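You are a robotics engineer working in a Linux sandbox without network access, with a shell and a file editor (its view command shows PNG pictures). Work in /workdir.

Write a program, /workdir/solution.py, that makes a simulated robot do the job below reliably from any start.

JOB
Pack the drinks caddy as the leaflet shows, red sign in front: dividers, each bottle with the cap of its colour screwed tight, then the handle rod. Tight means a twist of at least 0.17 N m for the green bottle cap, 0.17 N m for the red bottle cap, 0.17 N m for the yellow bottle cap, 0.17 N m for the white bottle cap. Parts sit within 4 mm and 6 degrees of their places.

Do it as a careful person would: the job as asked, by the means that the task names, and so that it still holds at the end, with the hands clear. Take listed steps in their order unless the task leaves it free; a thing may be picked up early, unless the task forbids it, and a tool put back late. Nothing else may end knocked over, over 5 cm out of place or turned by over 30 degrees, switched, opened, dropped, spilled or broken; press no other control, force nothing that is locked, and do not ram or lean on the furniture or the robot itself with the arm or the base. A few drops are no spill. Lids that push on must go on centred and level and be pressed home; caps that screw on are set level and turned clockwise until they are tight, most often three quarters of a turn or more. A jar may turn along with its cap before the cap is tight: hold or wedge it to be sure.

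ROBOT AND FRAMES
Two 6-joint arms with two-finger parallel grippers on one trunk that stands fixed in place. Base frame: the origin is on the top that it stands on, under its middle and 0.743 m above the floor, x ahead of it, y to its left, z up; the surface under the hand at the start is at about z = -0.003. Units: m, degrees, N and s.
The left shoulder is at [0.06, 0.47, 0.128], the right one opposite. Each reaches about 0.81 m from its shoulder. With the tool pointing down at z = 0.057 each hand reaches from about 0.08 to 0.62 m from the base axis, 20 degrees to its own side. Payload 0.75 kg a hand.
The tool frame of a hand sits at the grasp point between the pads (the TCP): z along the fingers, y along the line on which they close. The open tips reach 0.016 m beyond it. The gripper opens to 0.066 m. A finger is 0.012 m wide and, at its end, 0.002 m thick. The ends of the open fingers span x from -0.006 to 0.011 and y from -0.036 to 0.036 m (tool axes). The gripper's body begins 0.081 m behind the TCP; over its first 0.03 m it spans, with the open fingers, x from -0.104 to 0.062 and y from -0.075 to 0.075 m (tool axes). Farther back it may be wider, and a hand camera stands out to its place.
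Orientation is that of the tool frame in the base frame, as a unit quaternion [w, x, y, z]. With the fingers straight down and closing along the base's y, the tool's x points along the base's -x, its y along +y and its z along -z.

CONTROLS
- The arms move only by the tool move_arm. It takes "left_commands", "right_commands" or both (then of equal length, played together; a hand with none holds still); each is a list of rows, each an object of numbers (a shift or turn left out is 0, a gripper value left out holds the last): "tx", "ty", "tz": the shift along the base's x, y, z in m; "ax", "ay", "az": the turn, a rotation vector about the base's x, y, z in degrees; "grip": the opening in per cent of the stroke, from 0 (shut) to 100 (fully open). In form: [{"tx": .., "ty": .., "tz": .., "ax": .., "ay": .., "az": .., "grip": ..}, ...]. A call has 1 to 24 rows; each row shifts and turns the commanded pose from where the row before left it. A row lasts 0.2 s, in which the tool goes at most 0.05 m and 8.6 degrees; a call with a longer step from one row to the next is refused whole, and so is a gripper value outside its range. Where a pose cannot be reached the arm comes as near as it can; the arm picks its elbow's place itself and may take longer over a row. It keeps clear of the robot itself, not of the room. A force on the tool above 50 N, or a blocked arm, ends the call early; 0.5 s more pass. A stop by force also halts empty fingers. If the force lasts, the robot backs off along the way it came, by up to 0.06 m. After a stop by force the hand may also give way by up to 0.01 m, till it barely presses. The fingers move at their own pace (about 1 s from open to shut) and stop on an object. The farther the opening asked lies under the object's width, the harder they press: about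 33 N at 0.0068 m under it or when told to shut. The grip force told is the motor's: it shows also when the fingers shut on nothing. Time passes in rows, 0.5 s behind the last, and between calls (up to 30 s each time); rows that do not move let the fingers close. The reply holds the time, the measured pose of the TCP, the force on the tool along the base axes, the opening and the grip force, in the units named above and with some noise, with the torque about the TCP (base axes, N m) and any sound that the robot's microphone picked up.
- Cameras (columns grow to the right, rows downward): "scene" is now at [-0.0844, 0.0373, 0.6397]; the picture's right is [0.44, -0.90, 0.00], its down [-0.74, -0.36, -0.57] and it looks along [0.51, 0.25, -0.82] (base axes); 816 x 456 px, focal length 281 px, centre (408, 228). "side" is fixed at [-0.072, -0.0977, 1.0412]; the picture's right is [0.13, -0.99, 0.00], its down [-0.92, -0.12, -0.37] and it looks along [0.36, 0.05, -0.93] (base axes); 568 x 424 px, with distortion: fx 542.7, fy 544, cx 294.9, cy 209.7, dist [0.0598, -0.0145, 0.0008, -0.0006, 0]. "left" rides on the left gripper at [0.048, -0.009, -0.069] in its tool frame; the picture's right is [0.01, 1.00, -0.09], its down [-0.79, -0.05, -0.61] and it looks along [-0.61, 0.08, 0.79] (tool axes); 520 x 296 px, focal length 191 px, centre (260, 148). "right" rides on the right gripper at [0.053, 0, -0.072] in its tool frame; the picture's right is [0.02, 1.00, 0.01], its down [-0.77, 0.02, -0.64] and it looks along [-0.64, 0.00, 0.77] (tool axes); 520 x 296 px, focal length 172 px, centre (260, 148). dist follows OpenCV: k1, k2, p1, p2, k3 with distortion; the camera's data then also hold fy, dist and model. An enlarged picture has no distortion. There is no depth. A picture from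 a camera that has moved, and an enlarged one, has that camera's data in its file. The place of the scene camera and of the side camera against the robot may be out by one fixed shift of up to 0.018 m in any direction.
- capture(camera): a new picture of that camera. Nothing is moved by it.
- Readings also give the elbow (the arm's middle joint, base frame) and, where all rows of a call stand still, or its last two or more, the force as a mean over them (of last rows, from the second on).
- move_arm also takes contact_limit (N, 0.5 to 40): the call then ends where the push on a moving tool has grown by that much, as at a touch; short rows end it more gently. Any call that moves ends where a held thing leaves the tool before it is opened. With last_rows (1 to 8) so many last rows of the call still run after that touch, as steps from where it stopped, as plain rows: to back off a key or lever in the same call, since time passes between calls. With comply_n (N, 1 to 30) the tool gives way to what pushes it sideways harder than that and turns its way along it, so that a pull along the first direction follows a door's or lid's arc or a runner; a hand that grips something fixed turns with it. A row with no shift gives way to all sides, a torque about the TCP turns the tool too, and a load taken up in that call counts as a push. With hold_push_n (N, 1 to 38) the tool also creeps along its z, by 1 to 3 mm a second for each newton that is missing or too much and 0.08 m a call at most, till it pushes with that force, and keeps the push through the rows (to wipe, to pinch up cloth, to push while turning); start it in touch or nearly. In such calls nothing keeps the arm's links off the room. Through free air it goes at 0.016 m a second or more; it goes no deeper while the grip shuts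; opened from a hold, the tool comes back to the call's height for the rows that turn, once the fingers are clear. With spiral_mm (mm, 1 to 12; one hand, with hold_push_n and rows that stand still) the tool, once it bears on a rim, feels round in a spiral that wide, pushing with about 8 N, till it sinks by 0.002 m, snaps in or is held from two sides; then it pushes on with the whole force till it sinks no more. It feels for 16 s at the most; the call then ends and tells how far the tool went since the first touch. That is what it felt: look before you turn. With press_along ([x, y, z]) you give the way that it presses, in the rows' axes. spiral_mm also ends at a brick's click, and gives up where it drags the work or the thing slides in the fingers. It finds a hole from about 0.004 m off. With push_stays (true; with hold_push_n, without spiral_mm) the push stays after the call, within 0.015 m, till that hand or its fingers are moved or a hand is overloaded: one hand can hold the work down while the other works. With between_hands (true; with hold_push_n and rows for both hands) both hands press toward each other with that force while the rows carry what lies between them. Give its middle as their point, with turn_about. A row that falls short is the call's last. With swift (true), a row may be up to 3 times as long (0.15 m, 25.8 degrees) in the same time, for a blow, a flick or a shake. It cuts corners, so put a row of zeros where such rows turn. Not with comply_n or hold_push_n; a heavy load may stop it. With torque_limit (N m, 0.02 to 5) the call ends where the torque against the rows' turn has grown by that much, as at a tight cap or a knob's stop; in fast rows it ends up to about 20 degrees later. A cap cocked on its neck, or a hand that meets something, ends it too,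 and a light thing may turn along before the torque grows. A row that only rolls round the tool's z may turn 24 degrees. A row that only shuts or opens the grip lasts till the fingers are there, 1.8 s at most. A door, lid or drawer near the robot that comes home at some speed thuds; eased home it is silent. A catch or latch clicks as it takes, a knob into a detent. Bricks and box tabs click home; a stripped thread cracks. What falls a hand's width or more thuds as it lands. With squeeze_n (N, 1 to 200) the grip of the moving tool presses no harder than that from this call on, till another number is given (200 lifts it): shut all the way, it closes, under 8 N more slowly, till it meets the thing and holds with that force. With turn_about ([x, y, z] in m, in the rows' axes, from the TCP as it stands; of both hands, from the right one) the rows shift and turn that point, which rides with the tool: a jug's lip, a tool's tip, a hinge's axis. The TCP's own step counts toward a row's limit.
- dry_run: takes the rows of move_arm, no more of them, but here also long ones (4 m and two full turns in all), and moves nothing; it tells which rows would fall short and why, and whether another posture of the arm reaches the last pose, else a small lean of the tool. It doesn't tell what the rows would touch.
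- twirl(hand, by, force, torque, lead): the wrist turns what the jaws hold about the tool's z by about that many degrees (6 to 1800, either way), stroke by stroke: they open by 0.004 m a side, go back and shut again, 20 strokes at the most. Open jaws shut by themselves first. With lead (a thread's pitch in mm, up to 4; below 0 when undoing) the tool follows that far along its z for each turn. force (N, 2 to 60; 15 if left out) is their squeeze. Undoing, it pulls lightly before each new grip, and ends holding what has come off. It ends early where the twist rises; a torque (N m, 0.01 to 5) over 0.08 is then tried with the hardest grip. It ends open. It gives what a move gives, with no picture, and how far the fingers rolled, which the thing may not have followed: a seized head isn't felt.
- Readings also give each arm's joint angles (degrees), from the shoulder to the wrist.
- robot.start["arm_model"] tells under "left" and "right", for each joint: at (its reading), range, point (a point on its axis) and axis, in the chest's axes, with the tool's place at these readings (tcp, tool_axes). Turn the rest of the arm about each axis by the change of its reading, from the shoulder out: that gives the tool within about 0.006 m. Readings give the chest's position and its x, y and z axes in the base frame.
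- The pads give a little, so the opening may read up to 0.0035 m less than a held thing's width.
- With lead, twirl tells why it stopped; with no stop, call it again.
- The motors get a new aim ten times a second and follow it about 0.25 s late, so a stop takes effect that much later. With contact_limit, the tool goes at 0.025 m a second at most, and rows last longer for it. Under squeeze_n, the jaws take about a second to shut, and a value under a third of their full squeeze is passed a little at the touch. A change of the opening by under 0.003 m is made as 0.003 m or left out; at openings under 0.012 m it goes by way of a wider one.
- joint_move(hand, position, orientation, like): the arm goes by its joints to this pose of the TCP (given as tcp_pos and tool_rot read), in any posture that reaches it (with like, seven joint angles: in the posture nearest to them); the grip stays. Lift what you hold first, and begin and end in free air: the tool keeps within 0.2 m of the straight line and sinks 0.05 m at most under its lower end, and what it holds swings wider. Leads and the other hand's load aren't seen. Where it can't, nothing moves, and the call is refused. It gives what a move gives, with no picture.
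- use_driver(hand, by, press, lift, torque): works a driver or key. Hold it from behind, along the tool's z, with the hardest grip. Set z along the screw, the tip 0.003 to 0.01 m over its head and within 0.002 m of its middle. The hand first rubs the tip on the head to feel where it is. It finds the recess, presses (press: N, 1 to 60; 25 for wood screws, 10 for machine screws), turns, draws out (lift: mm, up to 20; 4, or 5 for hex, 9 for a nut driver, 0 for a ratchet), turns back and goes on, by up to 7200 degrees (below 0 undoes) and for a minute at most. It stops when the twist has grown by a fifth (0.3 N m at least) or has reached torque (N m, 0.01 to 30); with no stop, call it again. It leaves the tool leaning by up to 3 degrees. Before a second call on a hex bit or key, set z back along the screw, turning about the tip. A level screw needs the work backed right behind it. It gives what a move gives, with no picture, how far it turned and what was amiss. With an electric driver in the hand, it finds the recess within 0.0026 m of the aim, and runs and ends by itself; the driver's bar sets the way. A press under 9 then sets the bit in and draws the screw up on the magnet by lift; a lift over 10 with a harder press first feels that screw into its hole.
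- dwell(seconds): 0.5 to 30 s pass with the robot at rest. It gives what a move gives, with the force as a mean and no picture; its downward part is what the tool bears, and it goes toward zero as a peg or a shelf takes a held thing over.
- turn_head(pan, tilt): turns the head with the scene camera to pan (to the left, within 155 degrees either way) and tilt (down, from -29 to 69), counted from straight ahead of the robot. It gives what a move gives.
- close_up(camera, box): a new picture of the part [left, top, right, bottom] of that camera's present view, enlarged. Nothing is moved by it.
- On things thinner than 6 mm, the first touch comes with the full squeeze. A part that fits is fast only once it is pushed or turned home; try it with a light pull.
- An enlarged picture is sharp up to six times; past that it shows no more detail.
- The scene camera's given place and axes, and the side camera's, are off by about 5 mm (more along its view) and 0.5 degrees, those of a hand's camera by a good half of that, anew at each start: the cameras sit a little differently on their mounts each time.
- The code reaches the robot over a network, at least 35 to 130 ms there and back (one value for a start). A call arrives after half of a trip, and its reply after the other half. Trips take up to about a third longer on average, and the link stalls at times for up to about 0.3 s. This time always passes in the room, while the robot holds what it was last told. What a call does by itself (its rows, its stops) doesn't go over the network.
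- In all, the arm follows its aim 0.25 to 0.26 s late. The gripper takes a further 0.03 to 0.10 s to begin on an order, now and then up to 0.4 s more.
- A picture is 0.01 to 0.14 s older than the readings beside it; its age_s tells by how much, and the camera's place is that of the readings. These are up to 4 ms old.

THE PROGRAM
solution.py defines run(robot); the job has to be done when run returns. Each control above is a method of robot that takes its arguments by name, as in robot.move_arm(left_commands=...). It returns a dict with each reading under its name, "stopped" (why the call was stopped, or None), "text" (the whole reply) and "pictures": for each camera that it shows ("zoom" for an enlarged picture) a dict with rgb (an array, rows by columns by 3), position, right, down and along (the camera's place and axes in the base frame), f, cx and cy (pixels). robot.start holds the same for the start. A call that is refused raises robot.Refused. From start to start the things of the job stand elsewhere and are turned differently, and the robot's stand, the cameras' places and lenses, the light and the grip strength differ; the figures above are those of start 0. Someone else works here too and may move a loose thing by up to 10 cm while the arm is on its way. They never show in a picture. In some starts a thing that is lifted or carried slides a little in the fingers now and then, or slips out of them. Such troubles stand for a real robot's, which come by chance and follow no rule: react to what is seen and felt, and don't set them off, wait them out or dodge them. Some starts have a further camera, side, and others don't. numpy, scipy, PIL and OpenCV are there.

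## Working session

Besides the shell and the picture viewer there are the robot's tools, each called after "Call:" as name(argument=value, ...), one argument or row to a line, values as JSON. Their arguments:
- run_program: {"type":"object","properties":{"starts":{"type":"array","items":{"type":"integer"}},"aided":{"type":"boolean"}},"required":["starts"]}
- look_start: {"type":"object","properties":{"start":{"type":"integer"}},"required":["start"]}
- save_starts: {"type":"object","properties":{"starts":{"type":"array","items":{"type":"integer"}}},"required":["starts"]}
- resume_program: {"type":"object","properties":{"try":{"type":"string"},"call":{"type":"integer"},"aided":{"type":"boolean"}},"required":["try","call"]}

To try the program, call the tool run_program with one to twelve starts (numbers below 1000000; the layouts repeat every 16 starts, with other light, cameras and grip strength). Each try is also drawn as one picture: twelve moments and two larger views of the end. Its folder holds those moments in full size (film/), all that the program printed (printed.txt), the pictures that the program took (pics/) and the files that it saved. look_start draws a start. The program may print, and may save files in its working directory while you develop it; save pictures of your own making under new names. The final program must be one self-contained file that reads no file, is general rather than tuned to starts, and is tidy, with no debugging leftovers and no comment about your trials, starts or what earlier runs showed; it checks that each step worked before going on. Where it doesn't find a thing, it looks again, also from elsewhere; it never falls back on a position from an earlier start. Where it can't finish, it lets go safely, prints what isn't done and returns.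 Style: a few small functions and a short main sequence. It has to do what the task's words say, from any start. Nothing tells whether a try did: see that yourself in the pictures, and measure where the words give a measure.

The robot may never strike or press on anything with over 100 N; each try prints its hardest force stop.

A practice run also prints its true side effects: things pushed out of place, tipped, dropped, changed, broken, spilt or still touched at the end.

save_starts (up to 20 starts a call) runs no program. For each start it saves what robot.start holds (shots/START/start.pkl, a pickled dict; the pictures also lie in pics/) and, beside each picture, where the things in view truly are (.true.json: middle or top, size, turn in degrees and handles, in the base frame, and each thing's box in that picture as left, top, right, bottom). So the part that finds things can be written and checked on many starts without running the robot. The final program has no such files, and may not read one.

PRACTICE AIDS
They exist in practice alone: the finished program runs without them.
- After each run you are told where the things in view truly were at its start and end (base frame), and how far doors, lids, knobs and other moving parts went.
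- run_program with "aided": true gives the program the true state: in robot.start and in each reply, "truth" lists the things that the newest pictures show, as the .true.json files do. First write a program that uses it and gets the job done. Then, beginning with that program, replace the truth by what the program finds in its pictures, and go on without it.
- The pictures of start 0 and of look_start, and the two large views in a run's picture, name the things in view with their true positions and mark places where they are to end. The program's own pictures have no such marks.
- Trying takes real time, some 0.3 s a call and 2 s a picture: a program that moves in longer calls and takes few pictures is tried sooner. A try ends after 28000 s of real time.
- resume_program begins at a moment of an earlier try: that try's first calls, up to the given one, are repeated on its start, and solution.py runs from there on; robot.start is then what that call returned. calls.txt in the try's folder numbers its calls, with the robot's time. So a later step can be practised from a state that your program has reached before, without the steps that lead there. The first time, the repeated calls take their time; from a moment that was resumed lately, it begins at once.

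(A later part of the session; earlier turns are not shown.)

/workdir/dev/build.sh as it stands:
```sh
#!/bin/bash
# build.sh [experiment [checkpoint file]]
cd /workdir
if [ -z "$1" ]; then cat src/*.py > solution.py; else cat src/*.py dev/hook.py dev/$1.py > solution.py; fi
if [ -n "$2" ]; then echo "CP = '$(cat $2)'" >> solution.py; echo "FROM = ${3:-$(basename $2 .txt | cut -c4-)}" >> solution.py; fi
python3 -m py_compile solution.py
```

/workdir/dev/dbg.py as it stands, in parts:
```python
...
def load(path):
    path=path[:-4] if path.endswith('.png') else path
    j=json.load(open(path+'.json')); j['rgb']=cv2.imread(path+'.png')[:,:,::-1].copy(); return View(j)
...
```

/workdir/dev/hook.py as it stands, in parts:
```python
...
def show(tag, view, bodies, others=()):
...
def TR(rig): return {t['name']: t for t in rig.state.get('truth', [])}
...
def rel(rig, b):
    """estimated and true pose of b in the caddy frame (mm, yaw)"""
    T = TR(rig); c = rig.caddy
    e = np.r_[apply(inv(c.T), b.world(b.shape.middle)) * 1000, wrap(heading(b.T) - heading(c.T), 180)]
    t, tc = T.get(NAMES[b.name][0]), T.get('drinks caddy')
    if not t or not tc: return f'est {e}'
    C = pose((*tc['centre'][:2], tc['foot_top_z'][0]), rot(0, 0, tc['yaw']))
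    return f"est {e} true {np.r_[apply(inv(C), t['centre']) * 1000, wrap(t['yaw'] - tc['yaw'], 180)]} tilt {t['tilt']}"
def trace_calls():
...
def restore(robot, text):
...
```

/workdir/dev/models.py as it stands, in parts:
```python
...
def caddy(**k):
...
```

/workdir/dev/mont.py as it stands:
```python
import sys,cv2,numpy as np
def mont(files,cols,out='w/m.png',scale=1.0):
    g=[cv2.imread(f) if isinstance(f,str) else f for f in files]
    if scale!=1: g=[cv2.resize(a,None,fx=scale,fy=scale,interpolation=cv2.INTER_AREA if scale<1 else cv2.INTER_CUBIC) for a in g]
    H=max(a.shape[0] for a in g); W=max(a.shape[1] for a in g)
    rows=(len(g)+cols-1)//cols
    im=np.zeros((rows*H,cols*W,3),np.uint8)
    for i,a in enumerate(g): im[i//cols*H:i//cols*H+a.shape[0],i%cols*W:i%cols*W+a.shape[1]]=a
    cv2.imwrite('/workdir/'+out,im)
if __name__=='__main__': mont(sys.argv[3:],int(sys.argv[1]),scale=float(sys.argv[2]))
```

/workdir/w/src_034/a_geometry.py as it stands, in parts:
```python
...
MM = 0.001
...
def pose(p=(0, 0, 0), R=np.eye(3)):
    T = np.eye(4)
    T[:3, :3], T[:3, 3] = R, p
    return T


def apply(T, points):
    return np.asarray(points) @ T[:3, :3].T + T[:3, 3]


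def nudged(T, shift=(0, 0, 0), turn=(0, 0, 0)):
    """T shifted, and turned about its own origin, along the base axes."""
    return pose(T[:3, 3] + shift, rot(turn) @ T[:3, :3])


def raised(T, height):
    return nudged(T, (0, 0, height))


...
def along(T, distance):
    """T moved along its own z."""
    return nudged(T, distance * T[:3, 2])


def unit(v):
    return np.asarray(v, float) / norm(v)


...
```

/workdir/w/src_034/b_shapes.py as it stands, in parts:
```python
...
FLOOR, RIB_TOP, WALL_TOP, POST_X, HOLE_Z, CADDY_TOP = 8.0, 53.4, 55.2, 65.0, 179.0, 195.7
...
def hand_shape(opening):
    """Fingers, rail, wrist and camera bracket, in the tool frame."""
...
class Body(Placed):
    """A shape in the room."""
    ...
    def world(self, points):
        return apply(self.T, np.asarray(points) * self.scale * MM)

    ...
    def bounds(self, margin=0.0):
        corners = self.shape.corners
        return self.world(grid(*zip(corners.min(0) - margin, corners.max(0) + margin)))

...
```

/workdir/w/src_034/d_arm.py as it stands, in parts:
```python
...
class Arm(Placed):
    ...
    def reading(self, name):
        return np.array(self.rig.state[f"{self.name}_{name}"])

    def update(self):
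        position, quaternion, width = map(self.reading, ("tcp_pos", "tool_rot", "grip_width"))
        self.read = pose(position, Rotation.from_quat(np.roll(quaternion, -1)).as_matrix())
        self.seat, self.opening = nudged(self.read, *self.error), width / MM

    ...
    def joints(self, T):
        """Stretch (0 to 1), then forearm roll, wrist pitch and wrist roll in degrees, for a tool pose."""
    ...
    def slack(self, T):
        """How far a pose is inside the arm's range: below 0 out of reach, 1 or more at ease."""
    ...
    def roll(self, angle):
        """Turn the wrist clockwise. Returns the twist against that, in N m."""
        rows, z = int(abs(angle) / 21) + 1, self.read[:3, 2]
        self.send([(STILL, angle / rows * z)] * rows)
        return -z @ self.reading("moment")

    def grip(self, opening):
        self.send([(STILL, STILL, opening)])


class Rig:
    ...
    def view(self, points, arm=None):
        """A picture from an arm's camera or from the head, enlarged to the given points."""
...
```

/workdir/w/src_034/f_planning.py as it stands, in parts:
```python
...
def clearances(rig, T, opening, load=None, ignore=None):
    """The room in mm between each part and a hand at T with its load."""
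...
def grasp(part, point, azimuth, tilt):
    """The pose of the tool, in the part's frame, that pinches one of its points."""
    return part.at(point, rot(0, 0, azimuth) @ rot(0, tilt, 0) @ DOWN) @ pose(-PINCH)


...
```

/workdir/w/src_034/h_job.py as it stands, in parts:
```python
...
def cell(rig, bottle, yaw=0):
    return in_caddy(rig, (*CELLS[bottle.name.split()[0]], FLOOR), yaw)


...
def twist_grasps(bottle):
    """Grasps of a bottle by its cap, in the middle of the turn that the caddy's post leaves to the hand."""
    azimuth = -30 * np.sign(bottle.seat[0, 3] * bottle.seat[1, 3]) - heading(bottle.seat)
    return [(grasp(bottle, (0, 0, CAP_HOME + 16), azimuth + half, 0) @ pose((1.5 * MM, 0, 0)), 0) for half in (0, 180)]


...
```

```bash
cd /workdir && sed -n 269,287p runs/034_start5/log.txt | cut -c1-200; echo; sed -n 287,418p runs/034_start5/log.txt | sed 's/   roll /r/' | awk '{printf "%s|", substr($0,1,150)}' | cut -c1-4500; echo; sed -n 324,348p runs/034_start7/log.txt | cut -c1-220
```

```text
CHECKPOINT 11 737 time 840.7
choose caddy 1.21 left at [-61.22   0.    96.66] z [ 0.98  0.   -0.17] x [-0.01  0.18 -0.98] 0.0s
#747 v191 look left caddy 0.69  corr [-16.22  -1.95   5.55] [-0.81  1.65 -0.98] 1s
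choose caddy 1.21 left at [-61.22   0.    96.66] z [ 0.98  0.   -0.17] x [-0.01  0.18 -0.98] 0.0s
#749 v192 look left caddy 0.72  corr [ 0.09 -0.31  1.11] [0.85 0.22 0.7 ] 1s
   #754 feed True -1.8,-22.3,-4.6 F3.6 | -0.0,-16.6,-2.6 F4.7 | 0.4,-10.9,-2.4 F3.8 | -0.0,-5.5,-0.8 F4.5 | 0.3,0.5,0.2 F4.4 turn [-0.25  0.11 -0.08]
grip 31.8
choose green bottle 0.56 right at [ -1.27   0.8  115.07] z [ 0.  0. -1.] x [-0.5  -0.87  0.  ] 0.0s
#759 v193 look right green bottle 0.73  corr [2.57 5.81 3.31] [ 1.9  -1.42  0.28] 1s
choose green bottle 0.51 right at [ -1.27   0.8  115.07] z [ 0.  0. -1.] x [-0.5  -0.86  0.  ] 0.0s
#761 v194 look right green bottle 0.72  corr [-0.45 -0.82 -0.18] [0.16 0.22 0.46] 1s
   #767 feed True 1.1,-0.8,-27.7 F3.3 | 0.7,0.0,-22.3 F2.9 | 0.7,-0.2,-16.7 F3.7 | -0.2,0.7,-11.3 F3.9 | -0.4,0.2,-5.7 F2.9 | -0.2,-0.3,1.2 F3.5 turn [ 0.19  0.06 -0.15]
   roll 10 0.50
   roll 0 0.53
   roll 0 0.50
   roll 0 0.47
   roll -17 -0.31
DONE est [-28.07 -25.1  114.98   2.6 ] true [-27. -25. 119.  45.] tilt 0 252s
CHECKPOINT 12 879 time 995.1

CHECKPOINT 12 879 time 995.1|choose caddy 1.21 left at [-61.22   0.    96.66] z [ 0.98  0.   -0.17] x [-0.01  0.18 -0.98] 0.0s|#889 v195 look left caddy 0.68  corr [-4.18 -1.28 -5.08] [-3.06 -0.7   0.69] 1s|choose caddy 1.21 left at [-61.22   0.    96.66] z [ 0.98  0.   -0.17] x [-0.01  0.18 -0.98] 0.0s|#891 v196 look left caddy 0.61  corr [1.65 0.96 0.93] [0.59 0.18 0.29] 1s|   #897 feed True -1.1,-24.7,-4.2 F4.4 | 0.2,-19.3,-4.1 F4.1 | 0.3,-12.9,-1.9 F4.3 | -0.8,-7.6,-0.8 F3.9 | -0.1,-1.4,0.2 F5.1 | 0.6,1.1,0.0 F5.0 turn |grip 31.8|choose red bottle 0.26 right at [  1.32   0.72 115.07] z [ 0.  0. -1.] x [ 0.5  -0.87 -0.01] 0.0s|#902 v197 look right red bottle 0.63  corr [-1.07 -0.67  0.26] [-0.05  0.19 -0.01] 1s|choose red bottle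 0.30 right at [  1.32   0.72 115.07] z [ 0.  0. -1.] x [ 0.48 -0.88 -0.  ] 0.0s|#904 v198 look right red bottle 0.64  corr [-0.67  0.13  0.42] [-0.01  0.03  0.53] 1s|   #910 feed True -0.5,0.2,-23.1 F0.3 | 0.2,-0.4,-17.5 F3.0 | 0.7,0.2,-13.2 F2.8 | 0.6,0.1,-7.4 F3.4 | 0.2,-0.8,-1.5 F3.1 | -0.2,-0.4,2.8 F2.9 turn [0|r10 0.12|r10 0.12|r10 0.14|r10 0.15|r10 0.13|r10 0.13|r10 0.13|r10 0.16|r2.5 0.13|r2.5 0.12|r10 0.17|r2.5 0.15|r2.5 0.19|r2.5 0.16|r2.5 0.14|r2.5 0.16|r2.5 0.16|r2.5 0.14|r10 0.18|r2.5 0.13|r2.5 0.13|r10 0.13|r10 0.20|r2.5 0.12|r2.5 0.14|r2.5 0.14|r10 0.16|r2.5 0.18|r2.5 0.12|r2.5 0.12|r10 0.16|r2.5 0.13|r10 0.17|r2.5 0.12|r10 0.20|r2.5 0.16|r2.5 0.15|r10 0.17|r2.5 0.16|r2.5 0.19|r2.5 0.29|r2.5 0.15|r2.5 0.14|r2.5 0.21|r2.5 0.20|r2.5 0.22|r2.5 0.17|r2.5 0.12|r2.5 0.27|r2.5 0.28|r2.5 0.24|r2.5 0.24|r2.5 0.15|r2.5 0.26|r2.5 0.26|r2.5 0.22|r2.5 0.29|r0 0.29|r0 0.27|r0 0.29|r2.5 0.34|r0 0.35|r0 0.34|r0 0.35|DONE est [ 28.93 -22.55 113.96  -0.13] true [ 30.43 -24.47 116.   -11.  ] tilt 0 469s|CHECKPOINT 13 1129 time 1241.0|choose caddy 1.21 left at [-61.22   0.    96.66] z [ 0.98  0.   -0.17] x [-0.01  0.18 -0.98] 0.0s|#1138 v199 look left caddy 0.63  corr [-3.31  0.4  -1.75] [-0.66 -0.02  0.74] 1s|choose caddy 1.21 left at [-61.22   0.    96.66] z [ 0.98  0.   -0.17] x [-0.01  0.18 -0.98] 0.0s|#1140 v200 look left caddy 0.65  corr [1.65 0.6  1.4 ] [ 0.76 -0.01  0.5 ] 1s|   #1146 feed True -1.3,-24.5,-3.9 F3.9 | 0.3,-18.6,-3.6 F4.0 | -0.1,-12.3,-2.9 F5.2 | 0.2,-6.9,-0.4 F4.6 | -0.3,-1.3,0.4 F4.0 | 0.2,2.3,0.3 F5.0 turn|grip 31.8|choose yellow bottle 0.78 right at [ -1.25  -0.82 115.07] z [ 0.  0. -1.] x [ 0.5  -0.87 -0.  ] 0.0s|#1152 v201 look right yellow bottle 0.68  corr [-2.2   1.77 -1.44] [-0.12  0.05  0.08] 2s|choose yellow bottle 0.68 right at [ -1.25  -0.82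 115.07] z [ 0.  0. -1.] x [ 0.5  -0.87 -0.01] 0.0s|#1154 v202 look right yellow bottle 0.67 ALL0.56  corr [-0.4  -0.38  1.06] [ 0.28 -0.09  0.46] 2s|   #1162 feed True 0.7,2.2,-31.7 F0.5 | 1.7,1.6,-28.8 F-2.3 | 0.5,-0.1,-22.3 F-3.5 | -0.3,-2.5,-20.6 F2.4 | 0.3,-0.1,-12.8 F2.6 | -0.2,-0.8,-8.9 F3.5 |r10 0.61|r0 0.56|r0 0.53|r0 0.50|#1209 v204 look right yellow cap 0.65  corr [-0.84 -0.9   0.04] [ 0.39 -0.02  0.21] 2s|DONE est [-28.2   20.09 116.98  -3.08] true [-26.79  22.08 121.     6.  ] tilt 0 149s|CHECKPOINT 14 1209 time 1332.8|choose caddy 1.21 left at [-61.22   0.    96.66] z [ 0.98  0.   -0.17] x [-0.01  0.18 -0.98] 0.0s|#1218 v205 look left caddy 0.68  corr [-20.43   3.99 -10.46] [-2.2   0.76 -0.35] 1s|choose caddy 1.21 left at [-61.22   0.    96.66] z [ 0.98  0.   -0.17] x [-0.01  0.18 -0.98] 0.0s|#1220 v206 look left caddy 0.62  corr [2.42 2.01 3.16] [1.87 0.44 1.2 ] 1s|   #1226 feed True -0.4,-25.9,-4.3 F4.2 | 0.1,-20.0,-3.5 F3.7 | -0.3,-13.9,-1.6 F4.7 | -0.2,-7.9,-2.0 F4.8 | 0.3,-2.0,-0.2 F4.8 | 0.6,1.0,0.4 F4.4 tur|   #1227 MOVED caddy 4 0 0 -3 0|grip 32.2|choose white bottle 0.55 right at [  1.3   -0.74 115.07] z [ 0.  0. -1.] x [-0.5  -0.87  0.  ] 0.0s|#1231 v207 look right white bottle 0.75  corr [ 2.7   1.59 -2.57] [-1.04 -0.47  1.26] 2s|choose white bottle 0.80 right at [  1.3   -0.74 115.07] z [ 0.  0. -1.] x [-0.55 -0.84  0.01] 0.0s|#1233 v208 look right white bottle 0.76 ALL0.58  corr [-0.09  0.62  0.57] [-0.22  0.25  0.46] 2s|   #1240 feed True -0.2,0.4,-17.4 F0.9 | -0.2,0.7,-10.1 F0.5 | -1.8,0.3,-7.0 F1.7 | 0.3,0.3,-1.5 F-0.1 | 0.5,0.7,-1.2 F1.4 | 0.2,-0.5,-1.1 F1.2 | 1.1,|r10 0.13|r10 0.15|r10 0.18|r2.5 0.15|r2.5 0.18|r2.5 0.15|r2.5 0.20|r2.5 0.28|r2.5 0.27|r2.5 0.29|r0 0.29|r0 0.29|r0 0.30|r2.5 0.25|r2.5 0.31|r0 0.29|r0 0.28|r0 0.34|r2.5 0.41|r0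 0.35|r0 0.36|r0 0.37|DONE est [ 26.81  25.41 116.01  -2.93] true [ 28.76  24.54 116.   -15.  ] tilt 0 353s|CHECKPOINT 15 1422 time 1552.8|

CHECKPOINT 14 1287 time 1291.3
choose caddy 1.21 left at [-61.97   0.    97.85] z [ 0.98  0.   -0.17] x [-0.    0.18 -0.98] 0.0s
#1297 v194 look left caddy 0.61  corr [5.48 1.09 7.84] [ 3.56  1.42 -5.24] 1s
choose caddy 1.21 left at [-61.97   0.    97.85] z [ 0.98  0.   -0.17] x [-0.    0.18 -0.98] 0.0s
#1299 v195 look left caddy 0.64  corr [-3.15  0.81 -6.  ] [-1.86  0.27 -1.95] 1s
   #1304 feed True 0.7,-23.0,4.8 F-0.4 | 1.6,-15.7,1.2 F0.1 | -0.6,-10.0,-2.5 F0.8 | 0.3,-3.6,-5.5 F2.3 | -0.6,0.9,-2.3 F4.9 turn [ 0.49 -0.03  0.24]
grip 32.2
choose white bottle 0.83 right at [  1.31  -0.73 116.49] z [ 0.  0. -1.] x [-0.46 -0.89 -0.01] 0.0s
#1309 v196 look right white bottle 0.72 ALL0.57  corr [2.22 1.34 0.06] [-0.9  -0.05  0.2 ] 2s
choose white bottle 0.83 right at [  1.31  -0.73 116.49] z [ 0.  0. -1.] x [-0.46 -0.89 -0.  ] 0.0s
#1311 v197 look right white bottle 0.69 ALL0.51  corr [0.64 0.63 0.66] [0.01 0.11 0.07] 1s
Trouble: the white bottle is not as expected.
#1324 v198 caddy [184.14 -38.97   3.97] -88.9 moved [ 1.61 -1.69 -0.08] [ 0.03 -0.05 -1.28] ([0.196, -0.031, 0.092], -89.0)
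choose caddy 1.21 left at [-61.97   0.    97.85] z [ 0.98  0.   -0.17] x [ 0.    0.18 -0.98] 0.0s
#1328 v199 look left caddy 0.59  corr [ 4.84 -2.04  5.47] [1.86 0.72 1.58] 1s
choose caddy 1.21 left at [-61.97   0.    97.85] z [ 0.98  0.   -0.17] x [ 0.    0.18 -0.98] 0.0s
#1330 v200 look left caddy 0.60  corr [-1.63  0.88 -6.29] [-2.26 -0.27 -1.63] 1s
   #1335 feed True 0.9,-23.4,4.6 F-1.3 | -0.5,-16.8,-0.3 F-0.4 | 0.7,-10.2,-4.5 F1.8 | 0.5,-4.0,-5.0 F4.2 | 0.7,1.1,-0.4 F4.4 turn [0.32 0.24 0.48]
grip 32.2
choose white bottle 0.80 right at [  1.31  -0.73 116.49] z [ 0.  0. -1.] x [-0.48 -0.88 -0.01] 0.0s
#1340 v201 look right white bottle 0.72 ALL0.55  corr [ 0.57 -2.09  0.31] [-0.19 -0.27 -1.19] 2s
choose white bottle 0.83 right at [  1.31  -0.73 116.49] z [ 0.  0. -1.] x [-0.49 -0.87 -0.  ] 0.0s
#1342 v202 look right white bottle 0.69 ALL0.52  corr [0.7  0.28 0.38] [-0.08  0.32 -0.12] 2s
Trouble: the white bottle is not as expected.
#1355 v203 caddy [184.19 -38.92   3.92] -88.8 moved [ 0.05  0.05 -0.06] [ 0.03 -0.04  0.12] ([0.196, -0.031, 0.092], -89.0)
```

```bash
cd /workdir && python3 dev/mont.py 2 1.0 runs/034_start7/v196* runs/034_start7/v197* runs/034_start5/v194* runs/034_start5/v202* ; sed -n 852,875p runs/034_start5/calls.txt | cut -c1-200; sed -n 1190,1203p runs/034_start5/calls.txt | cut -c1-200
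```

```text
852 965.5 s move_arm
853 966.6 s move_arm
854 967.5 s move_arm
855 968.4 s move_arm
856 969.2 s move_arm
857 970.0 s move_arm
858 971.1 s move_arm
859 972.1 s move_arm
860 973.2 s move_arm
861 974.2 s move_arm
862 975.1 s move_arm
863 975.9 s move_arm
864 976.7 s move_arm
865 977.8 s move_arm
866 978.9 s move_arm
867 979.9 s move_arm
868 980.8 s move_arm
869 981.6 s move_arm
870 982.4 s move_arm
871 983.2 s move_arm
872 984.1 s move_arm
873 985.1 s move_arm
874 986.6 s move_arm
875 987.6 s move_arm
1190 1312.3 s move_arm
1191 1313.3 s move_arm
1192 1314.3 s move_arm
1193 1315.2 s move_arm
1194 1316.3 s move_arm
1195 1317.1 s move_arm
1196 1318.0 s move_arm
1197 1318.8 s move_arm
1198 1319.8 s move_arm
1199 1320.6 s move_arm
1200 1321.7 s move_arm
1201 1322.7 s move_arm
1202 1324.1 s move_arm
1203 1325.1 s move_arm
```

View /workdir/w/m.png

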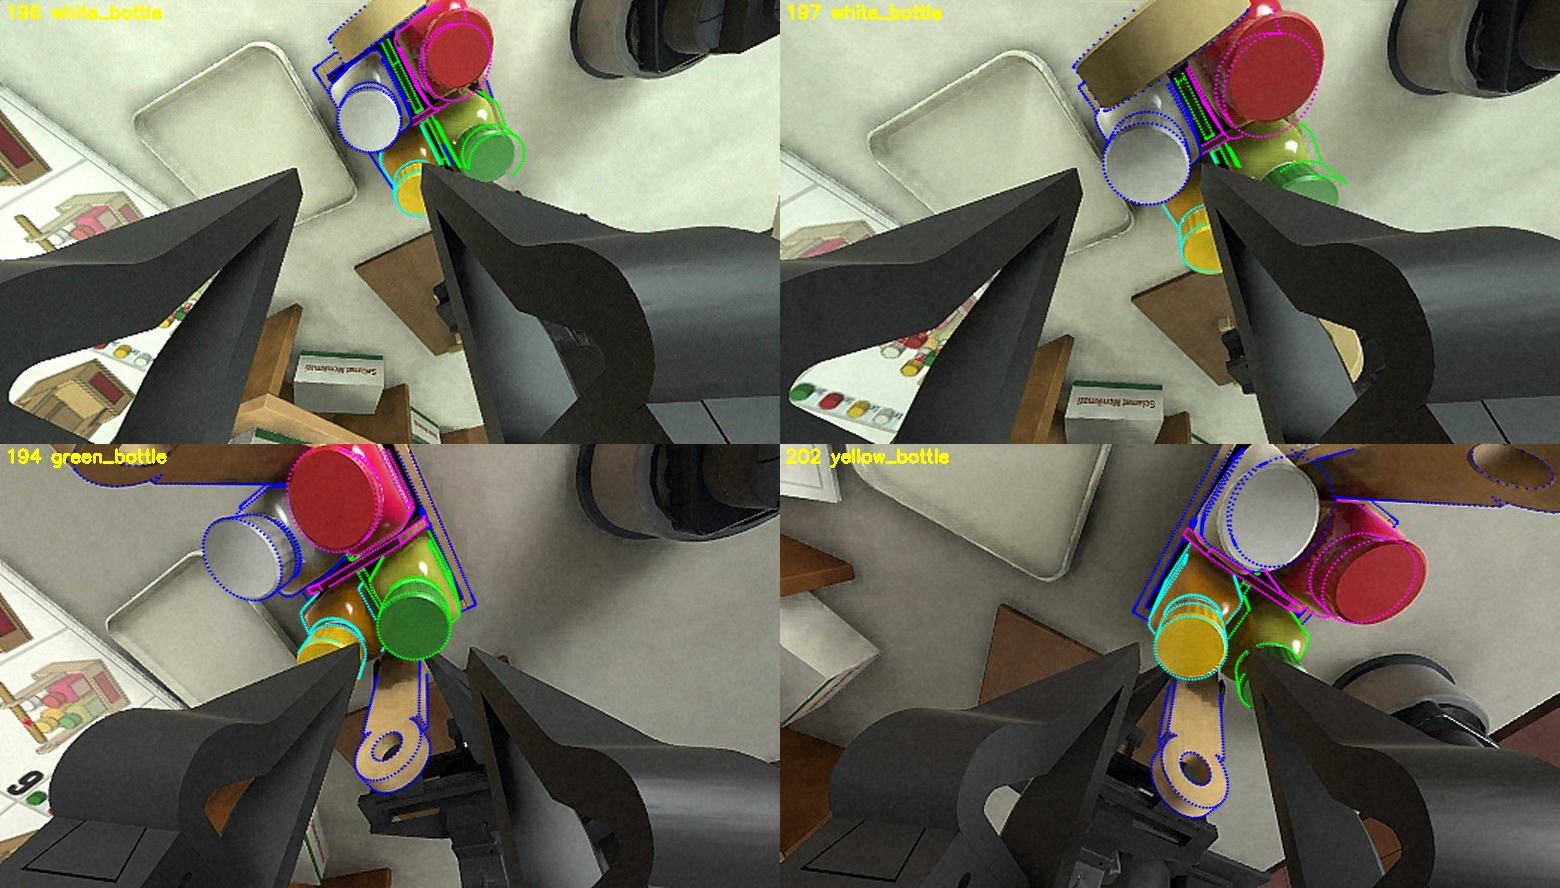

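```bash
cd /workdir && sed -n 1160,1210p runs/034_start5/calls.txt | awk '{printf "%s:%s:%s ", $1,$2,substr($4,1,5)}'; echo; sed -n 866,880p runs/034_start5/calls.txt | awk '{printf "%s:%s:%s ", $1,$2,substr($4,1,5)}'; echo; sed -n 294,363p runs/034_start6/log.txt | sed 's/   roll /r/' | grep -v "^choose" | awk '{printf "%s|", substr($0,1,170)}' | cut -c1-3500; ls dev
```

```text
1160:1283.5:move_ 1161:1284.6:move_ 1162:1285.4:move_ 1163:1286.3:move_ 1164:1287.5:move_ 1165:1288.5:move_ 1166:1289.3:move_ 1167:1290.1:move_ 1168:1291.1:move_ 1169:1292.1:move_ 1170:1293.2:move_ 1171:1294.3:move_ 1172:1295.1:move_ 1173:1296.0:move_ 1174:1296.8:move_ 1175:1297.6:move_ 1176:1299.0:move_ 1177:1300.0:move_ 1178:1301.1:move_ 1179:1301.9:move_ 1180:1302.9:move_ 1181:1303.8:move_ 1182:1304.6:move_ 1183:1305.7:move_ 1184:1306.8:move_ 1185:1307.8:move_ 1186:1308.7:move_ 1187:1309.5:move_ 1188:1310.4:move_ 1189:1311.2:move_ 1190:1312.3:move_ 1191:1313.3:move_ 1192:1314.3:move_ 1193:1315.2:move_ 1194:1316.3:move_ 1195:1317.1:move_ 1196:1318.0:move_ 1197:1318.8:move_ 1198:1319.8:move_ 1199:1320.6:move_ 1200:1321.7:move_ 1201:1322.7:move_ 1202:1324.1:move_ 1203:1325.1:move_ 1204:1326.6:move_ 1205:1327.8:move_ 1206:1331.4:joint 1207:1332.8:move_ 1208:1332.9:close 1209:1333.0:close 1210:1337.4:move_ 
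866:978.9:move_ 867:979.9:move_ 868:980.8:move_ 869:981.6:move_ 870:982.4:move_ 871:983.2:move_ 872:984.1:move_ 873:985.1:move_ 874:986.6:move_ 875:987.6:move_ 876:989.0:move_ 877:990.3:move_ 878:993.9:joint 879:995.1:move_ 880:997.8:move_ 
CHECKPOINT 13 1102 time 1189.6|#1111 v189 look left caddy 0.63  corr [1.46 1.16 2.72] [ 0.7  -0.41  0.11] 1s|#1113 v190 look left caddy 0.64  corr [-1.25 -0.02 -1.93] [-0.35  0.55  0.06] 1s|   #1118 feed True 0.4,-23.4,-3.8 F4.2 | -1.6,-16.9,-3.6 F3.1 | 0.8,-11.0,-0.9 F3.8 | -0.9,-5.1,-0.5 F3.9 | -0.5,1.4,0.1 F4.7 turn [-0.05  0.03  0.02]|grip 31.4|#1123 v191 look right yellow bottle 0.77  corr [ 0.97 -0.38  1.14] [1.28 0.29 0.1 ] 1s|#1125 v192 look right yellow bottle 0.77  corr [-0.3   0.13 -0.94] [-0.2   0.1  -0.12] 1s|   #1129 feed True -0.1,-0.5,-19.3 F2.2 | -0.0,-0.1,-13.2 F2.4 | -0.0,-0.0,-3.0 F1.7 | 0.6,0.7,2.7 F0.6 turn [-0.04  0.09  0.16]|   #1285 MOVED yellow cap -9 -5 1 0 6|   #1285 MOVED yellow bottle -5 -1 3 -2 7|grip 0.0|Trouble: the fingers missed the yellow cap.|   #1291 MOVED yellow cap 12 14 -2 0 -7|   #1291 MOVED yellow bottle 8 8 -3 -2 -7|#1300 v193 caddy [184.51 -43.4   -6.7 ] -90.3 moved [-0.75 -1.83  0.02] [-0.06 -0.09 -0.03] ([0.186, -0.038, 0.093], -90.0)|#1304 v194 look left caddy 0.59  corr [ 7.6  -3.96 -8.68] [-5.09 -0.76 -4.94] 1s|#1307 v195 look left caddy 0.70  corr [-3.96  1.7   4.04] [ 0.63 -0.54 -0.71] 1s|   #1313 feed True 1.1,-26.3,-10.3 F4.3 | -1.8,-21.2,-4.2 F4.2 | -1.6,-15.4,-4.9 F4.2 | -0.6,-9.9,-2.1 F4.9 | 0.6,-4.2,-0.5 F4.8 | 0.1,1.0,1.0 F4.3 turn [0.11 0.05 0.25]|   #1314 MOVED caddy -3 -2 0 1 0|grip 32.0|#1318 v196 look right yellow bottle 0.65  corr [ 1.47 -0.88  0.83] [ 0.17 -0.27 -1.01] 2s|#1320 v197 look right yellow bottle 0.67  corr [ 0.71  0.36 -0.36] [ 0.01  0.28 -0.07] 2s|   #1325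 feed True 0.6,-0.8,-30.0 F2.3 | 0.5,-1.8,-24.8 F3.6 | 1.0,0.3,-14.8 F2.6 | -0.4,-0.5,-8.0 F2.3 | -0.1,0.9,-0.0 F2.6 turn [ 0.27 -0.16  0.02]|r10 0.16|r2.5 0.13|r2.5 0.17|r2.5 0.22|r2.5 0.24|r2.5 0.22|r2.5 0.24|r2.5 0.22|r2.5 0.34|r0 0.32|r0 0.36|r0 0.33|#1356 v199 look right yellow cap 0.73  corr [-0.52 -0.05  0.25] [-0.11  0.04 -0.09] 2s|Trouble: the yellow cap is not screwed down.|#1365 v200 caddy [183.31 -44.43  -6.72] -89.2 moved [-1.2  -1.02 -0.01] [-0.08 -0.08  1.11] ([0.184, -0.038, 0.093], -89.0)|#1369 v201 look left caddy 0.61  corr [-11.42  -7.26  -1.01] [ 1.99  2.04 -1.27] 1s|#1371 v202 look left caddy 0.57 ALL0.57  corr [-0.75  0.15 -0.14] [ 0.43  0.22 -0.13] 1s|   #1376 feed True 0.9,-22.6,-3.8 F5.0 | 1.1,-17.3,-2.6 F4.5 | -0.2,-11.2,-2.1 F4.7 | 1.0,-5.4,0.4 F3.7 | -0.7,0.4,-1.0 F5.3 turn [0.21 0.27 0.08]|grip 31.4|#1381 v203 look right yellow bottle 0.70  corr [-2.45  0.42  0.36] [-0.27 -0.41  1.36] 1s|#1383 v204 look right yellow bottle 0.68  corr [-0.08 -0.15 -0.99] [-0.02  0.28  0.1 ] 1s|   #1387 feed True 0.2,-1.0,-17.2 F2.3 | -0.5,0.3,-10.2 F1.4 | -0.2,0.3,-3.0 F2.0 | 0.2,0.1,2.9 F1.8 turn [0.18 0.13 0.08]|r10 0.14|r2.5 0.19|r2.5 0.37|r0 0.37|r0 0.30|r0 0.27|r2.5 0.45|r0 0.47|r0 0.43|r0 0.43|#1409 v206 look right yellow cap 0.66  corr [-1.14  0.6   0.44] [-0.22 -0.22  0.22] 3s|DONE est [-32.56  26.52 126.25  -4.35] true [-32.  26. 128.  38.] tilt 0 536s|CHECKPOINT 14 1409 time 1525.7|
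b.sh
base.py
brief.py
build.sh
dbg.py
e1.py
e10.py
e11.py
e12.py
e13.py
e2.py
e3.py
e4.py
e5.py
e6.py
e7.py
e8.py
e9.py
ed.py
hook.py
lib.py
mock.py
models.py
mont.py
t1.py
t10.py
t11.py
t12.py
t13.py
t14.py
t15.py
t16.py
t17.py
t18.py
t19.py
t2.py
t20.py
t21.py
t22.py
t23.py
t24.py
t25.py
t26.py
t27.py
t28.py
t29.py
t3.py
t30.py
t31.py
t4.py
t5.py
t6.py
t7.py
t8.py
t9.py
tw.py
vis.py
```

```bash
cd /workdir && python3 - <<'E'
import pickle
d=pickle.load(open('runs/034_start5/k194.pkl','rb'))
open('w/cp_99.txt','w').write(d['after'])
E
cat > dev/e14.py <<'E'
trace_calls()
@guarded
def run(robot):
    rig = restore(robot, CP); arm = rig.right; cap = rig.parts['green cap']; bottle = cap.carrier
    rig.state.update({k: v for k, v in robot.start.items() if k != 'pictures'})
    for a in rig.arms: a.update()
    def tell(tag):
        T = TR(rig)
        print(tag, 'tcp', apply(inv(rig.caddy.T), arm.T[:3, 3]) * 1000, 'z', arm.T[:3, 2], 'x', (inv(rig.caddy.T) @ arm.T)[:3, 0], 'F', arm.reading('ft_force'), 'M', arm.reading('moment'), f'{arm.opening:.1f}', 'LF', rig.left.reading('ft_force'))
        print('      ', rel(rig, cap).split('true')[-1], rel(rig, bottle).split('true')[-1], 'room', clearances(rig, arm.T, arm.opening, ignore=bottle).min().round(1))
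    tell('start')
    v = rig.view(cap.bounds(40)); show('head', v, [])
    v = rig.view(cap.bounds(40), rig.left); show('left', v, [])
    v = rig.view(cap.bounds(60), arm); show('right', v, [])
    tell('seen')
    arm.grip(40); tell('open')
    arm.roll(-10); tell('back')
    for k in range(3):
        arm.grip(0); tell('shut')
        for i in range(4):
            m = arm.roll(10); tell('roll')
            if m > 0.35: break
        arm.grip(40); tell('open'); arm.roll(-10 * (i + 1)); tell('back')
E
dev/build.sh e14 w/cp_99.txt
```

```text
(no output)
```

Call:
resume_program(
  try="034_start5",
  call=868,
  aided=true,
)

```text
start 5: the program ran to its end; ended at 1000 s after 23 calls; force stops 0; side effects: drinks caddy is still touched; picture: runs/035_start5/film.png
truly, at the start (base frame, m): drinks caddy middle [0.208, -0.042, 0.082], turned -23.0 degrees; long pale divider middle [0.24, 0.285, 0.032], turned -172.0 degrees; short dark divider middle [0.255, 0.202, 0.032], turned 141.0 degrees; cane juice bottle middle [0.362, 0.011, 0.054], turned -91.0 degrees; rose drink bottle middle [0.373, -0.065, 0.054], turned -62.0 degrees; turmeric drink bottle middle [0.438, -0.001, 0.054], turned -149.0 degrees; coconut milk bottle middle [0.455, -0.089, 0.054], turned -1.0 degrees; handle rod middle [0.257, 0.332, 0.018], turned 179.0 degrees; green bottle cap middle [0.226, 0.156, 0.01], turned 124.0 degrees; red bottle cap middle [0.322, 0.122, 0.01], turned 93.0 degrees; yellow bottle cap middle [0.173, 0.135, 0.01], turned -76.0 degrees; white bottle cap middle [0.277, 0.117, 0.01], turned 100.0 degrees; divider board middle [0.256, 0.235, 0.004], turned -1.0 degrees; bottle tray middle [0.403, -0.032, -0.001], turned -91.0 degrees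; packed snack box middle [0.591, 0.257, 0.219], turned -85.0 degrees; packed snack box middle [0.601, 0.255, 0.165], turned -88.0 degrees
truly, at the end (base frame, m): drinks caddy middle [0.199, -0.042, 0.082], turned -91.0 degrees; long pale divider middle [0.2, -0.042, 0.029], turned 89.0 degrees; short dark divider middle [0.2, -0.042, 0.029], turned -1.0 degrees; cane juice bottle middle [0.172, -0.012, 0.056], turned -91.0 degrees; rose drink bottle middle [0.176, -0.07, 0.056], turned 90.0 degrees; turmeric drink bottle middle [0.224, -0.012, 0.056], turned -91.0 degrees; coconut milk bottle middle [0.222, -0.072, 0.056], turned -90.0 degrees; handle rod middle [0.257, 0.332, 0.018], turned 179.0 degrees; green bottle cap middle [0.172, -0.012, 0.11], turned 45.0 degrees; red bottle cap middle [0.176, -0.07, 0.115], turned -177.0 degrees; yellow bottle cap middle [0.224, -0.013, 0.115], turned 87.0 degrees; white bottle cap middle [0.222, -0.072, 0.115], turned -2.0 degrees; bottle tray middle [0.403, -0.032, -0.001], turned -91.0 degrees; divider board middle [0.256, 0.235, 0.004], turned -1.0 degrees; leaflet middle [0.617, -0.128, 0.128], turned -87.0 degrees
```

```bash
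cd /workdir; paste - - < runs/035_start5/log.txt | sed 's/  */ /g' | cut -c1-250; python3 dev/mont.py 3 0.7 runs/035_start5/v*.jpg
```

```text
start tcp [-28.74 -28.83 126.05] z [-0.02 -0.1 -0.99] x [ 0.96 -0.27 0.11] F [ -4.2 -13. 0.4] M [ 1.16 -0.68 0.46] 30.4 LF [-0.5 4.8 0.5]	 [-29. -30. 119. 33.] tilt 2 [-29. -29. 65. -1.] tilt 2 room 0.7
seen tcp [-28.74 -28.83 126.05] z [-0.02 -0.1 -0.99] x [ 0.96 -0.27 0.11] F [ -4.2 -13. 0.4] M [ 1.16 -0.68 0.46] 30.4 LF [-0.5 4.8 0.5]	 [-29. -30. 120. 33.] tilt 2 [-29. -29. 65. -1.] tilt 2 room 0.7
open tcp [-28.94 -30.44 126.24] z [-0.03 -0.1 -0.99] x [ 0.95 -0.29 0.11] F [-3. -3.8 1. ] M [ 0.38 -0.32 0.35] 40.6 LF [-0.8 5.6 0.6]	 [-29. -27. 119. 33.] tilt 0 [-29. -28. 64. -1.] tilt 0 room 2.6
back tcp [-28.64 -24.94 126.18] z [-0.03 -0.1 -0.99] x [ 0.98 -0.17 0.1 ] F [ 0.1 -2. 1.1] M [-0.16 0.05 0.02] 40.6 LF [-0.3 3.9 3.4]	 [-29. -28. 119. 33.] tilt 0 [-29. -28. 64. -1.] tilt 0 room 0.2
shut tcp [-28.84 -25.34 126.18] z [-0.03 -0.1 -0.99] x [ 0.98 -0.17 0.1 ] F [ 0. -3.6 1.8] M [ 0.03 -0.08 -0.02] 30.4 LF [-0.7 1.4 2.3]	 [-29. -27. 119. 33.] tilt 0 [-29. -27. 64. -1.] tilt 0 room -0.9
roll tcp [-28.44 -25.14 126.28] z [-0.03 -0.1 -0.99] x [ 0.94 -0.33 0.1 ] F [-2.5 -7.6 0.9] M [0.18 0.1 0.05] 30.4 LF [-1.4 2.4 2.3]	 [-28. -27. 119. 24.] tilt 1 [-28. -26. 64. -8.] tilt 1 room 2.4
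roll tcp [-28.94 -25.94 126.27] z [-0.03 -0.1 -0.99] x [ 0.87 -0.48 0.1 ] F [-1.9 -4.6 1.1] M [0.1 0.05 0. ] 30.4 LF [-0.9 2. 1.8]	 [-29. -27. 119. 14.] tilt 2 [-28. -26. 64. -10.] tilt 2 room 5.4
roll tcp [-29.74 -27.04 126.36] z [-0.02 -0.1 -0.99] x [ 0.77 -0.63 0.09] F [-2.8 -5.5 -0.1] M [0.27 0.04 0.04] 30.4 LF [-1.7 1.2 2.7]	 [-29. -28. 119. 4.] tilt 3 [-28. -26. 65. -11.] tilt 3 room 8.4
roll tcp [-30.14 -28.54 126.75] z [-0.02 -0.1 -0.99] x [ 0.66 -0.75 0.08] F [-2.5 -6.4 -0.4] M [0.43 0.17 0. ] 30.4 LF [-0.2 1.6 1.9]	 [-30. -30. 119. -5.] tilt 4 [-28. -26. 65. -10.] tilt 4 room 6.3
open tcp [-29.34 -25.44 126.58] z [-0.02 -0.1 -0.99] x [ 0.65 -0.76 0.08] F [-1.1 -5.6 -1.6] M [ 0.18 -0.02 -0.01] 40.2 LF [-0.5 3. 2.1]	 [-28. -25. 118. -4.] tilt 0 [-28. -25. 64. -9.] tilt 0 room 7.2
back tcp [-28.64 -24.14 126.39] z [-0.03 -0.1 -0.99] x [ 0.98 -0.17 0.11] F [-0.3 -1.8 1.4] M [-0.16 0.05 0.03] 40.2 LF [-1.6 3.2 3.2]	 [-28. -25. 118. -4.] tilt 0 [-28. -25. 64. -9.] tilt 0 room 0.1
shut tcp [-28.74 -24.44 126.38] z [-0.03 -0.1 -0.99] x [ 0.98 -0.17 0.11] F [-0.7 -3.6 0.5] M [ 0.04 -0.03 -0.05] 31.2 LF [-1.1 3.3 3. ]	 [-29. -26. 118. -4.] tilt 0 [-29. -26. 64. -9.] tilt 0 room -1.2
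roll tcp [-28.34 -24.84 126.58] z [-0.03 -0.1 -0.99] x [ 0.94 -0.33 0.11] F [-2.3 -4. 1.6] M [-0.01 0.11 0.06] 31.2 LF [-0.5 2.9 2.1]	 [-28. -26. 119. -14.] tilt 1 [-28. -25. 64. -12.] tilt 1 room 2.3
roll tcp [-29.04 -26.14 126.77] z [-0.03 -0.1 -0.99] x [ 0.87 -0.48 0.1 ] F [-3.3 -7.8 -0.9] M [0.25 0.11 0.03] 31.2 LF [-1.1 4.1 2.1]	 [-29. -27. 119. -23.] tilt 2 [-28. -25. 64. -12.] tilt 2 room 5.6
roll tcp [-29.44 -27.64 126.66] z [-0.03 -0.1 -0.99] x [ 0.78 -0.62 0.1 ] F [-2.3 -6.8 1.5] M [0.17 0.13 0.08] 30.8 LF [-0.1 2.3 0.1]	 [-29. -29. 119. -33.] tilt 3 [-28. -26. 65. -10.] tilt 3 room 8.8
roll tcp [-30.34 -28.64 126.75] z [-0.03 -0.1 -0.99] x [ 0.66 -0.75 0.08] F [-2.6 -5.9 0.8] M [0.31 0.22 0.01] 30.8 LF [-0.8 2.8 2. ]	 [-30. -30. 119. -43.] tilt 4 [-29. -26. 65. -10.] tilt 4 room 6.5
open tcp [-28.84 -25.24 126.48] z [-0.02 -0.11 -0.99] x [ 0.65 -0.76 0.08] F [-2.6 -8.7 -1. ] M [ 0.17 -0.01 0.01] 40.2 LF [-1.1 3.2 2.9]	 [-29. -25. 118. -41.] tilt 0 [-29. -25. 64. -8.] tilt 0 room 6.9
back tcp [-27.45 -22.14 126.7 ] z [-0.03 -0.11 -0.99] x [ 0.98 -0.18 0.11] F [-0.9 -7. -0.8] M [ 0.04 -0.08 0.04] 40.2 LF [0. 2.6 2.7]	 [-29. -25. 118. -41.] tilt 0 [-29. -25. 64. -8.] tilt 0 room -1.9
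shut tcp [-27.54 -22.83 126.1 ] z [-0.03 -0.11 -0.99] x [ 0.98 -0.17 0.12] F [-2. -7. -0.4] M [ 0.05 -0.15 -0.02] 31.2 LF [-0.5 3.3 1.5]	 [-29. -24. 118. -41.] tilt 1 [-29. -25. 64. -8.] tilt 1 room -1.0
 roll 10 0.85	roll tcp [-28.94 -27.14 126.16] z [-0.02 -0.11 -0.99] x [ 0.96 -0.24 0.11] F [ -3.1 -10. 4.5] M [ 1.63 -1.17 0.82] 31.2 LF [ 0.7 9.9 -0.9]
 [-29.51 -28.52 119. -44. ] tilt 0 [-29.51 -28.52 64. 0. ] tilt 0 room 0.3	open tcp [-29.14 -31.24 126.33] z [-0.03 -0.11 -0.99] x [ 0.95 -0.27 0.12] F [ -4.3 -12.4 1.4] M [ 1.22 -0.63 0.41] 40.2 LF [0.1 7.2 0.4]
 [-29.51 -28.52 118. -44. ] tilt 1 [-29.51 -28.52 64. 0. ] tilt 1 room 1.8	back tcp [-27.94 -24.84 126.38] z [-0.03 -0.11 -0.99] x [ 0.98 -0.17 0.12] F [-1.7 -5.1 0.2] M [-0.17 -0.02 0. ] 40.2 LF [0.9 4.2 1.2]
 [-29.52 -27.52 118. -44. ] tilt 0 [-29.52 -27.52 64. 0. ] tilt 0 room 0.3	
```

View /workdir/w/m.png

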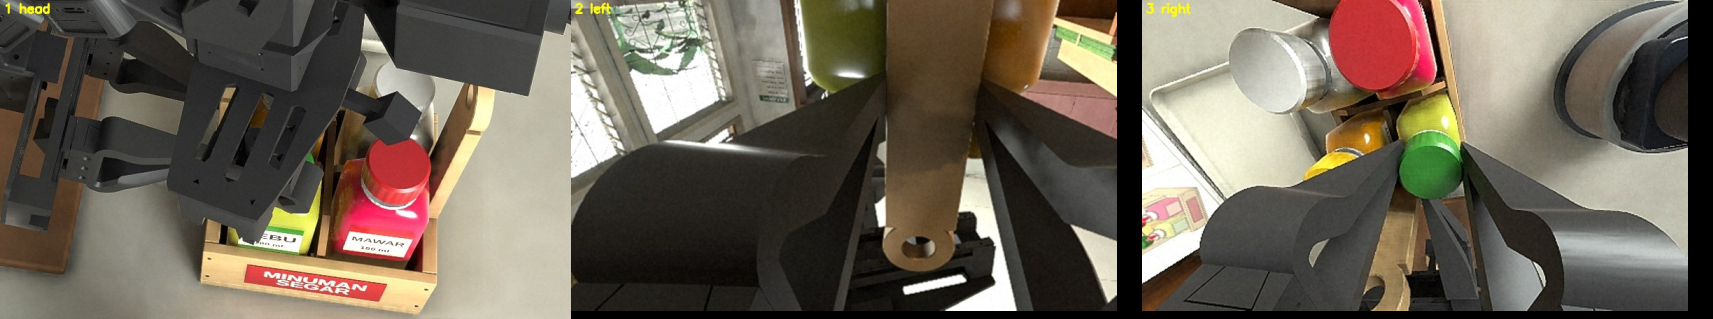

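```bash
cd /workdir && cat dev/lib.py | head -40; cat > dev/t32.py <<'E'
exec(open('/workdir/dev/lib.py').read())
d=pickle.load(open('runs/034_start5/k194.pkl','rb')); rig=restore(None,d['after'])
L,R=rig.arms; c=rig.caddy
def dist(a,b):
    A=Body('',hand_shape(a[1]),a[0]);B=Body('',hand_shape(b[1]),b[0])
    from scipy.spatial import cKDTree
    P,Q=A.world(A.shape.skin),B.world(B.shape.skin); dd,i=cKDTree(Q).query(P); k=dd.argmin()
    return round(dd[k]*1000,1),A.shape.skin[k].round(),B.shape.skin[i[k]].round()
print('left now',(inv(c.T)@L.T).round(3))
x=np.array([0.96,-0.27,0.11]); z=c.T[:3,:3].T@np.array([-0.02,-0.1,-0.99]); z=unit(z); x=unit(x-z*(x@z))
T=c.T@pose(np.array([-28.7,-26,126])*MM,np.c_[x,np.cross(z,x),z]); print('at jump',dist((T,31),(L.T,29)))
for zz,tilt in ((105,-80),(90,-80),(90,-86),(80,-80),(85,-84)):
  H=c.T@grasp(c,(-POST_X-1.5,0,zz),0,tilt); gate=raised(along(H,-0.09),0.04)
  print(zz,tilt,'slack',round(L.slack(H),2),round(L.slack(gate),2),np.round(L.joints(H),2),'low',(Body('',hand_shape(48),H).world(hand_shape(48).corners)[:,2].min()-rig.table).round(3))
  for col in ('green','yellow'):
    b=rig.parts[col+' bottle']; b.T=cell(rig,b).T
    hold=max(twist_grasps(b),key=lambda g:R.slack(b.T@g[0]))[0]
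    print('   ',col,[dist((nudged(b.T@hold,turn=(0,0,a)),38),(H,29))[0] for a in (20,0,-20)],[clearances(rig,nudged(b.T@hold,turn=(0,0,a)),39,ignore=b).min().round(1) for a in (30,25,20,0,-20,-25,-30)])
for col in ('red','white'):
    b=rig.parts[col+' bottle']; b.T=cell(rig,b).T
    hold=max(twist_grasps(b),key=lambda g:R.slack(b.T@g[0]))[0]
    print('   ',col,[clearances(rig,nudged(b.T@hold,turn=(0,0,a)),39,ignore=b).min().round(1) for a in (30,25,20,0,-20,-25,-30)])
E
python3 dev/t32.py
```

```text
import glob,pickle,sys,os
src=''.join(open(f).read() for f in sorted(glob.glob('/workdir/src/*.py')))+open('/workdir/dev/hook.py').read()
exec(compile(src,'solution','exec'))
def overlay(view,bodies,others=(),k=1.0,tag=''):
    im = cv2.resize(view.rgb[:, :, ::-1].copy(), None, fx=k, fy=k, interpolation=cv2.INTER_CUBIC)
    for n, b in enumerate(bodies):
        for p in view.project(b.world(b.shape.points[view.edges(b, [*bodies, *others])])):
            cv2.circle(im, tuple(np.int32(((p + 0.5) * k - 0.5) * 16)), 10, [(255, 0, 0), (0, 255, 0), (255, 0, 255), (255, 255, 0)][n % 4], -1, cv2.LINE_AA, 4)
    cv2.putText(im, tag, (5, 18), 0, 0.6, (0, 255, 255), 2)
    return im
sys.path.insert(0,'/workdir/dev')
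from mont import mont
import json
def fake(n, canonical=True):
    class Rb: start=pickle.load(open(f'/workdir/shots/{n}/start.pkl','rb'))
    rig=Rig(Rb); truth={}
    for f in glob.glob(f'/workdir/shots/{n}/pics/*.true.json'):
        d=json.load(open(f)); d=d if isinstance(d,list) else d['things']
        truth.update({t['name']:t for t in d})
    for k,b in true_bodies(truth.values()).items():
        p=rig.parts[k]; p.T,p.scale,p.known=b.T,b.scale,True
    if canonical: rig.caddy.T=raised(CADDY_SPOT,rig.caddy.T[2,3])
    for a in rig.arms: a.seat=pose((0.2,0.36*a.side,0.27),rot(0,0,-75*a.side)@DOWN)
    return rig
def replay(f, which='before'):
    d=pickle.load(open(f,'rb')); shots=[{**s,'rgb':cv2.imdecode(s['rgb'],1)} for s in d['shots']]
    class Rb:
        def close_up(self,**k): return {'stopped':None,'pictures':{'zoom':shots[-1 if k['camera']==d['args'][0] else 0]}}
    rig=restore(Rb(), d[which]); rig.state['truth']=d['truth'] or []
    arm=getattr(rig,d['args'][0]); other=[a for a in rig.arms if a is not arm][0]
    views=[View(s,a.camera,[x.hand() for x in rig.arms]) for s,a in zip(shots[::-1],(arm,other))]
    return rig,arm,rig.parts[d['args'][1]],views,d
left now [[-0.18 -0.    0.98 -0.07]
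 [-0.    1.    0.   -0.  ]
 [-0.98 -0.   -0.18  0.1 ]
 [ 0.    0.    0.    1.  ]]
at jump (np.float64(10.2), array([-108.,   22., -111.]), array([-108.,  -22., -111.]))
105 -80 slack 1.62 1.07 [  0.47  35.27  59.41 -17.1 ] low 0.055
    green [np.float64(25.0), np.float64(30.2), np.float64(24.4)] [np.float64(1.5), np.float64(2.1), np.float64(1.8), np.float64(3.3), np.float64(6.4), np.float64(4.6), np.float64(2.5)]
    yellow [np.float64(24.4), np.float64(30.2), np.float64(25.8)] [np.float64(2.0), np.float64(4.1), np.float64(6.4), np.float64(5.0), np.float64(3.6), np.float64(3.7), np.float64(1.9)]
90 -80 slack 1.64 1.02 [  0.47  34.32  61.59 -15.21] low 0.042
    green [np.float64(35.0), np.float64(37.8), np.float64(32.6)] [np.float64(1.5), np.float64(3.8), np.float64(4.9), np.float64(5.5), np.float64(6.4), np.float64(4.6), np.float64(2.5)]
    yellow [np.float64(32.6), np.float64(37.8), np.float64(35.8)] [np.float64(2.0), np.float64(4.1), np.float64(6.4), np.float64(5.0), np.float64(3.6), np.float64(3.7), np.float64(1.9)]
90 -86 slack 1.7 0.91 [  0.47  31.84  71.18 -11.97] low 0.031
    green [np.float64(39.9), np.float64(38.4), np.float64(33.4)] [np.float64(1.5), np.float64(3.8), np.float64(4.9), np.float64(5.5), np.float64(6.4), np.float64(4.6), np.float64(2.5)]
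    yellow [np.float64(33.3), np.float64(38.4), np.float64(39.8)] [np.float64(2.0), np.float64(4.1), np.float64(6.4), np.float64(5.0), np.float64(3.6), np.float64(3.7), np.float64(1.9)]
80 -80 slack 1.66 1.0 [  0.47  33.74  63.01 -14.01] low 0.032
    green [np.float64(42.9), np.float64(44.1), np.float64(39.4)] [np.float64(1.5), np.float64(3.8), np.float64(4.9), np.float64(5.5), np.float64(6.4), np.float64(4.6), np.float64(2.5)]
    yellow [np.float64(39.4), np.float64(44.1), np.float64(43.6)] [np.float64(2.0), np.float64(4.1), np.float64(6.4), np.float64(5.0), np.float64(3.6), np.float64(3.7), np.float64(1.9)]
85 -84 slack 1.69 0.93 [  0.47  32.37  68.71 -12.41] low 0.03
    green [np.float64(43.4), np.float64(41.3), np.float64(36.5)] [np.float64(1.5), np.float64(3.8), np.float64(4.9), np.float64(5.5), np.float64(6.4), np.float64(4.6), np.float64(2.5)]
    yellow [np.float64(36.5), np.float64(41.3), np.float64(43.3)] [np.float64(2.0), np.float64(4.1), np.float64(6.4), np.float64(5.0), np.float64(3.6), np.float64(3.7), np.float64(1.9)]
    red [np.float64(-0.0), np.float64(2.2), np.float64(3.9), np.float64(2.8), np.float64(3.3), np.float64(1.0), np.float64(-1.0)]
    white [np.float64(-0.6), np.float64(2.0), np.float64(3.9), np.float64(3.1), np.float64(4.1), np.float64(1.5), np.float64(-0.6)]
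```

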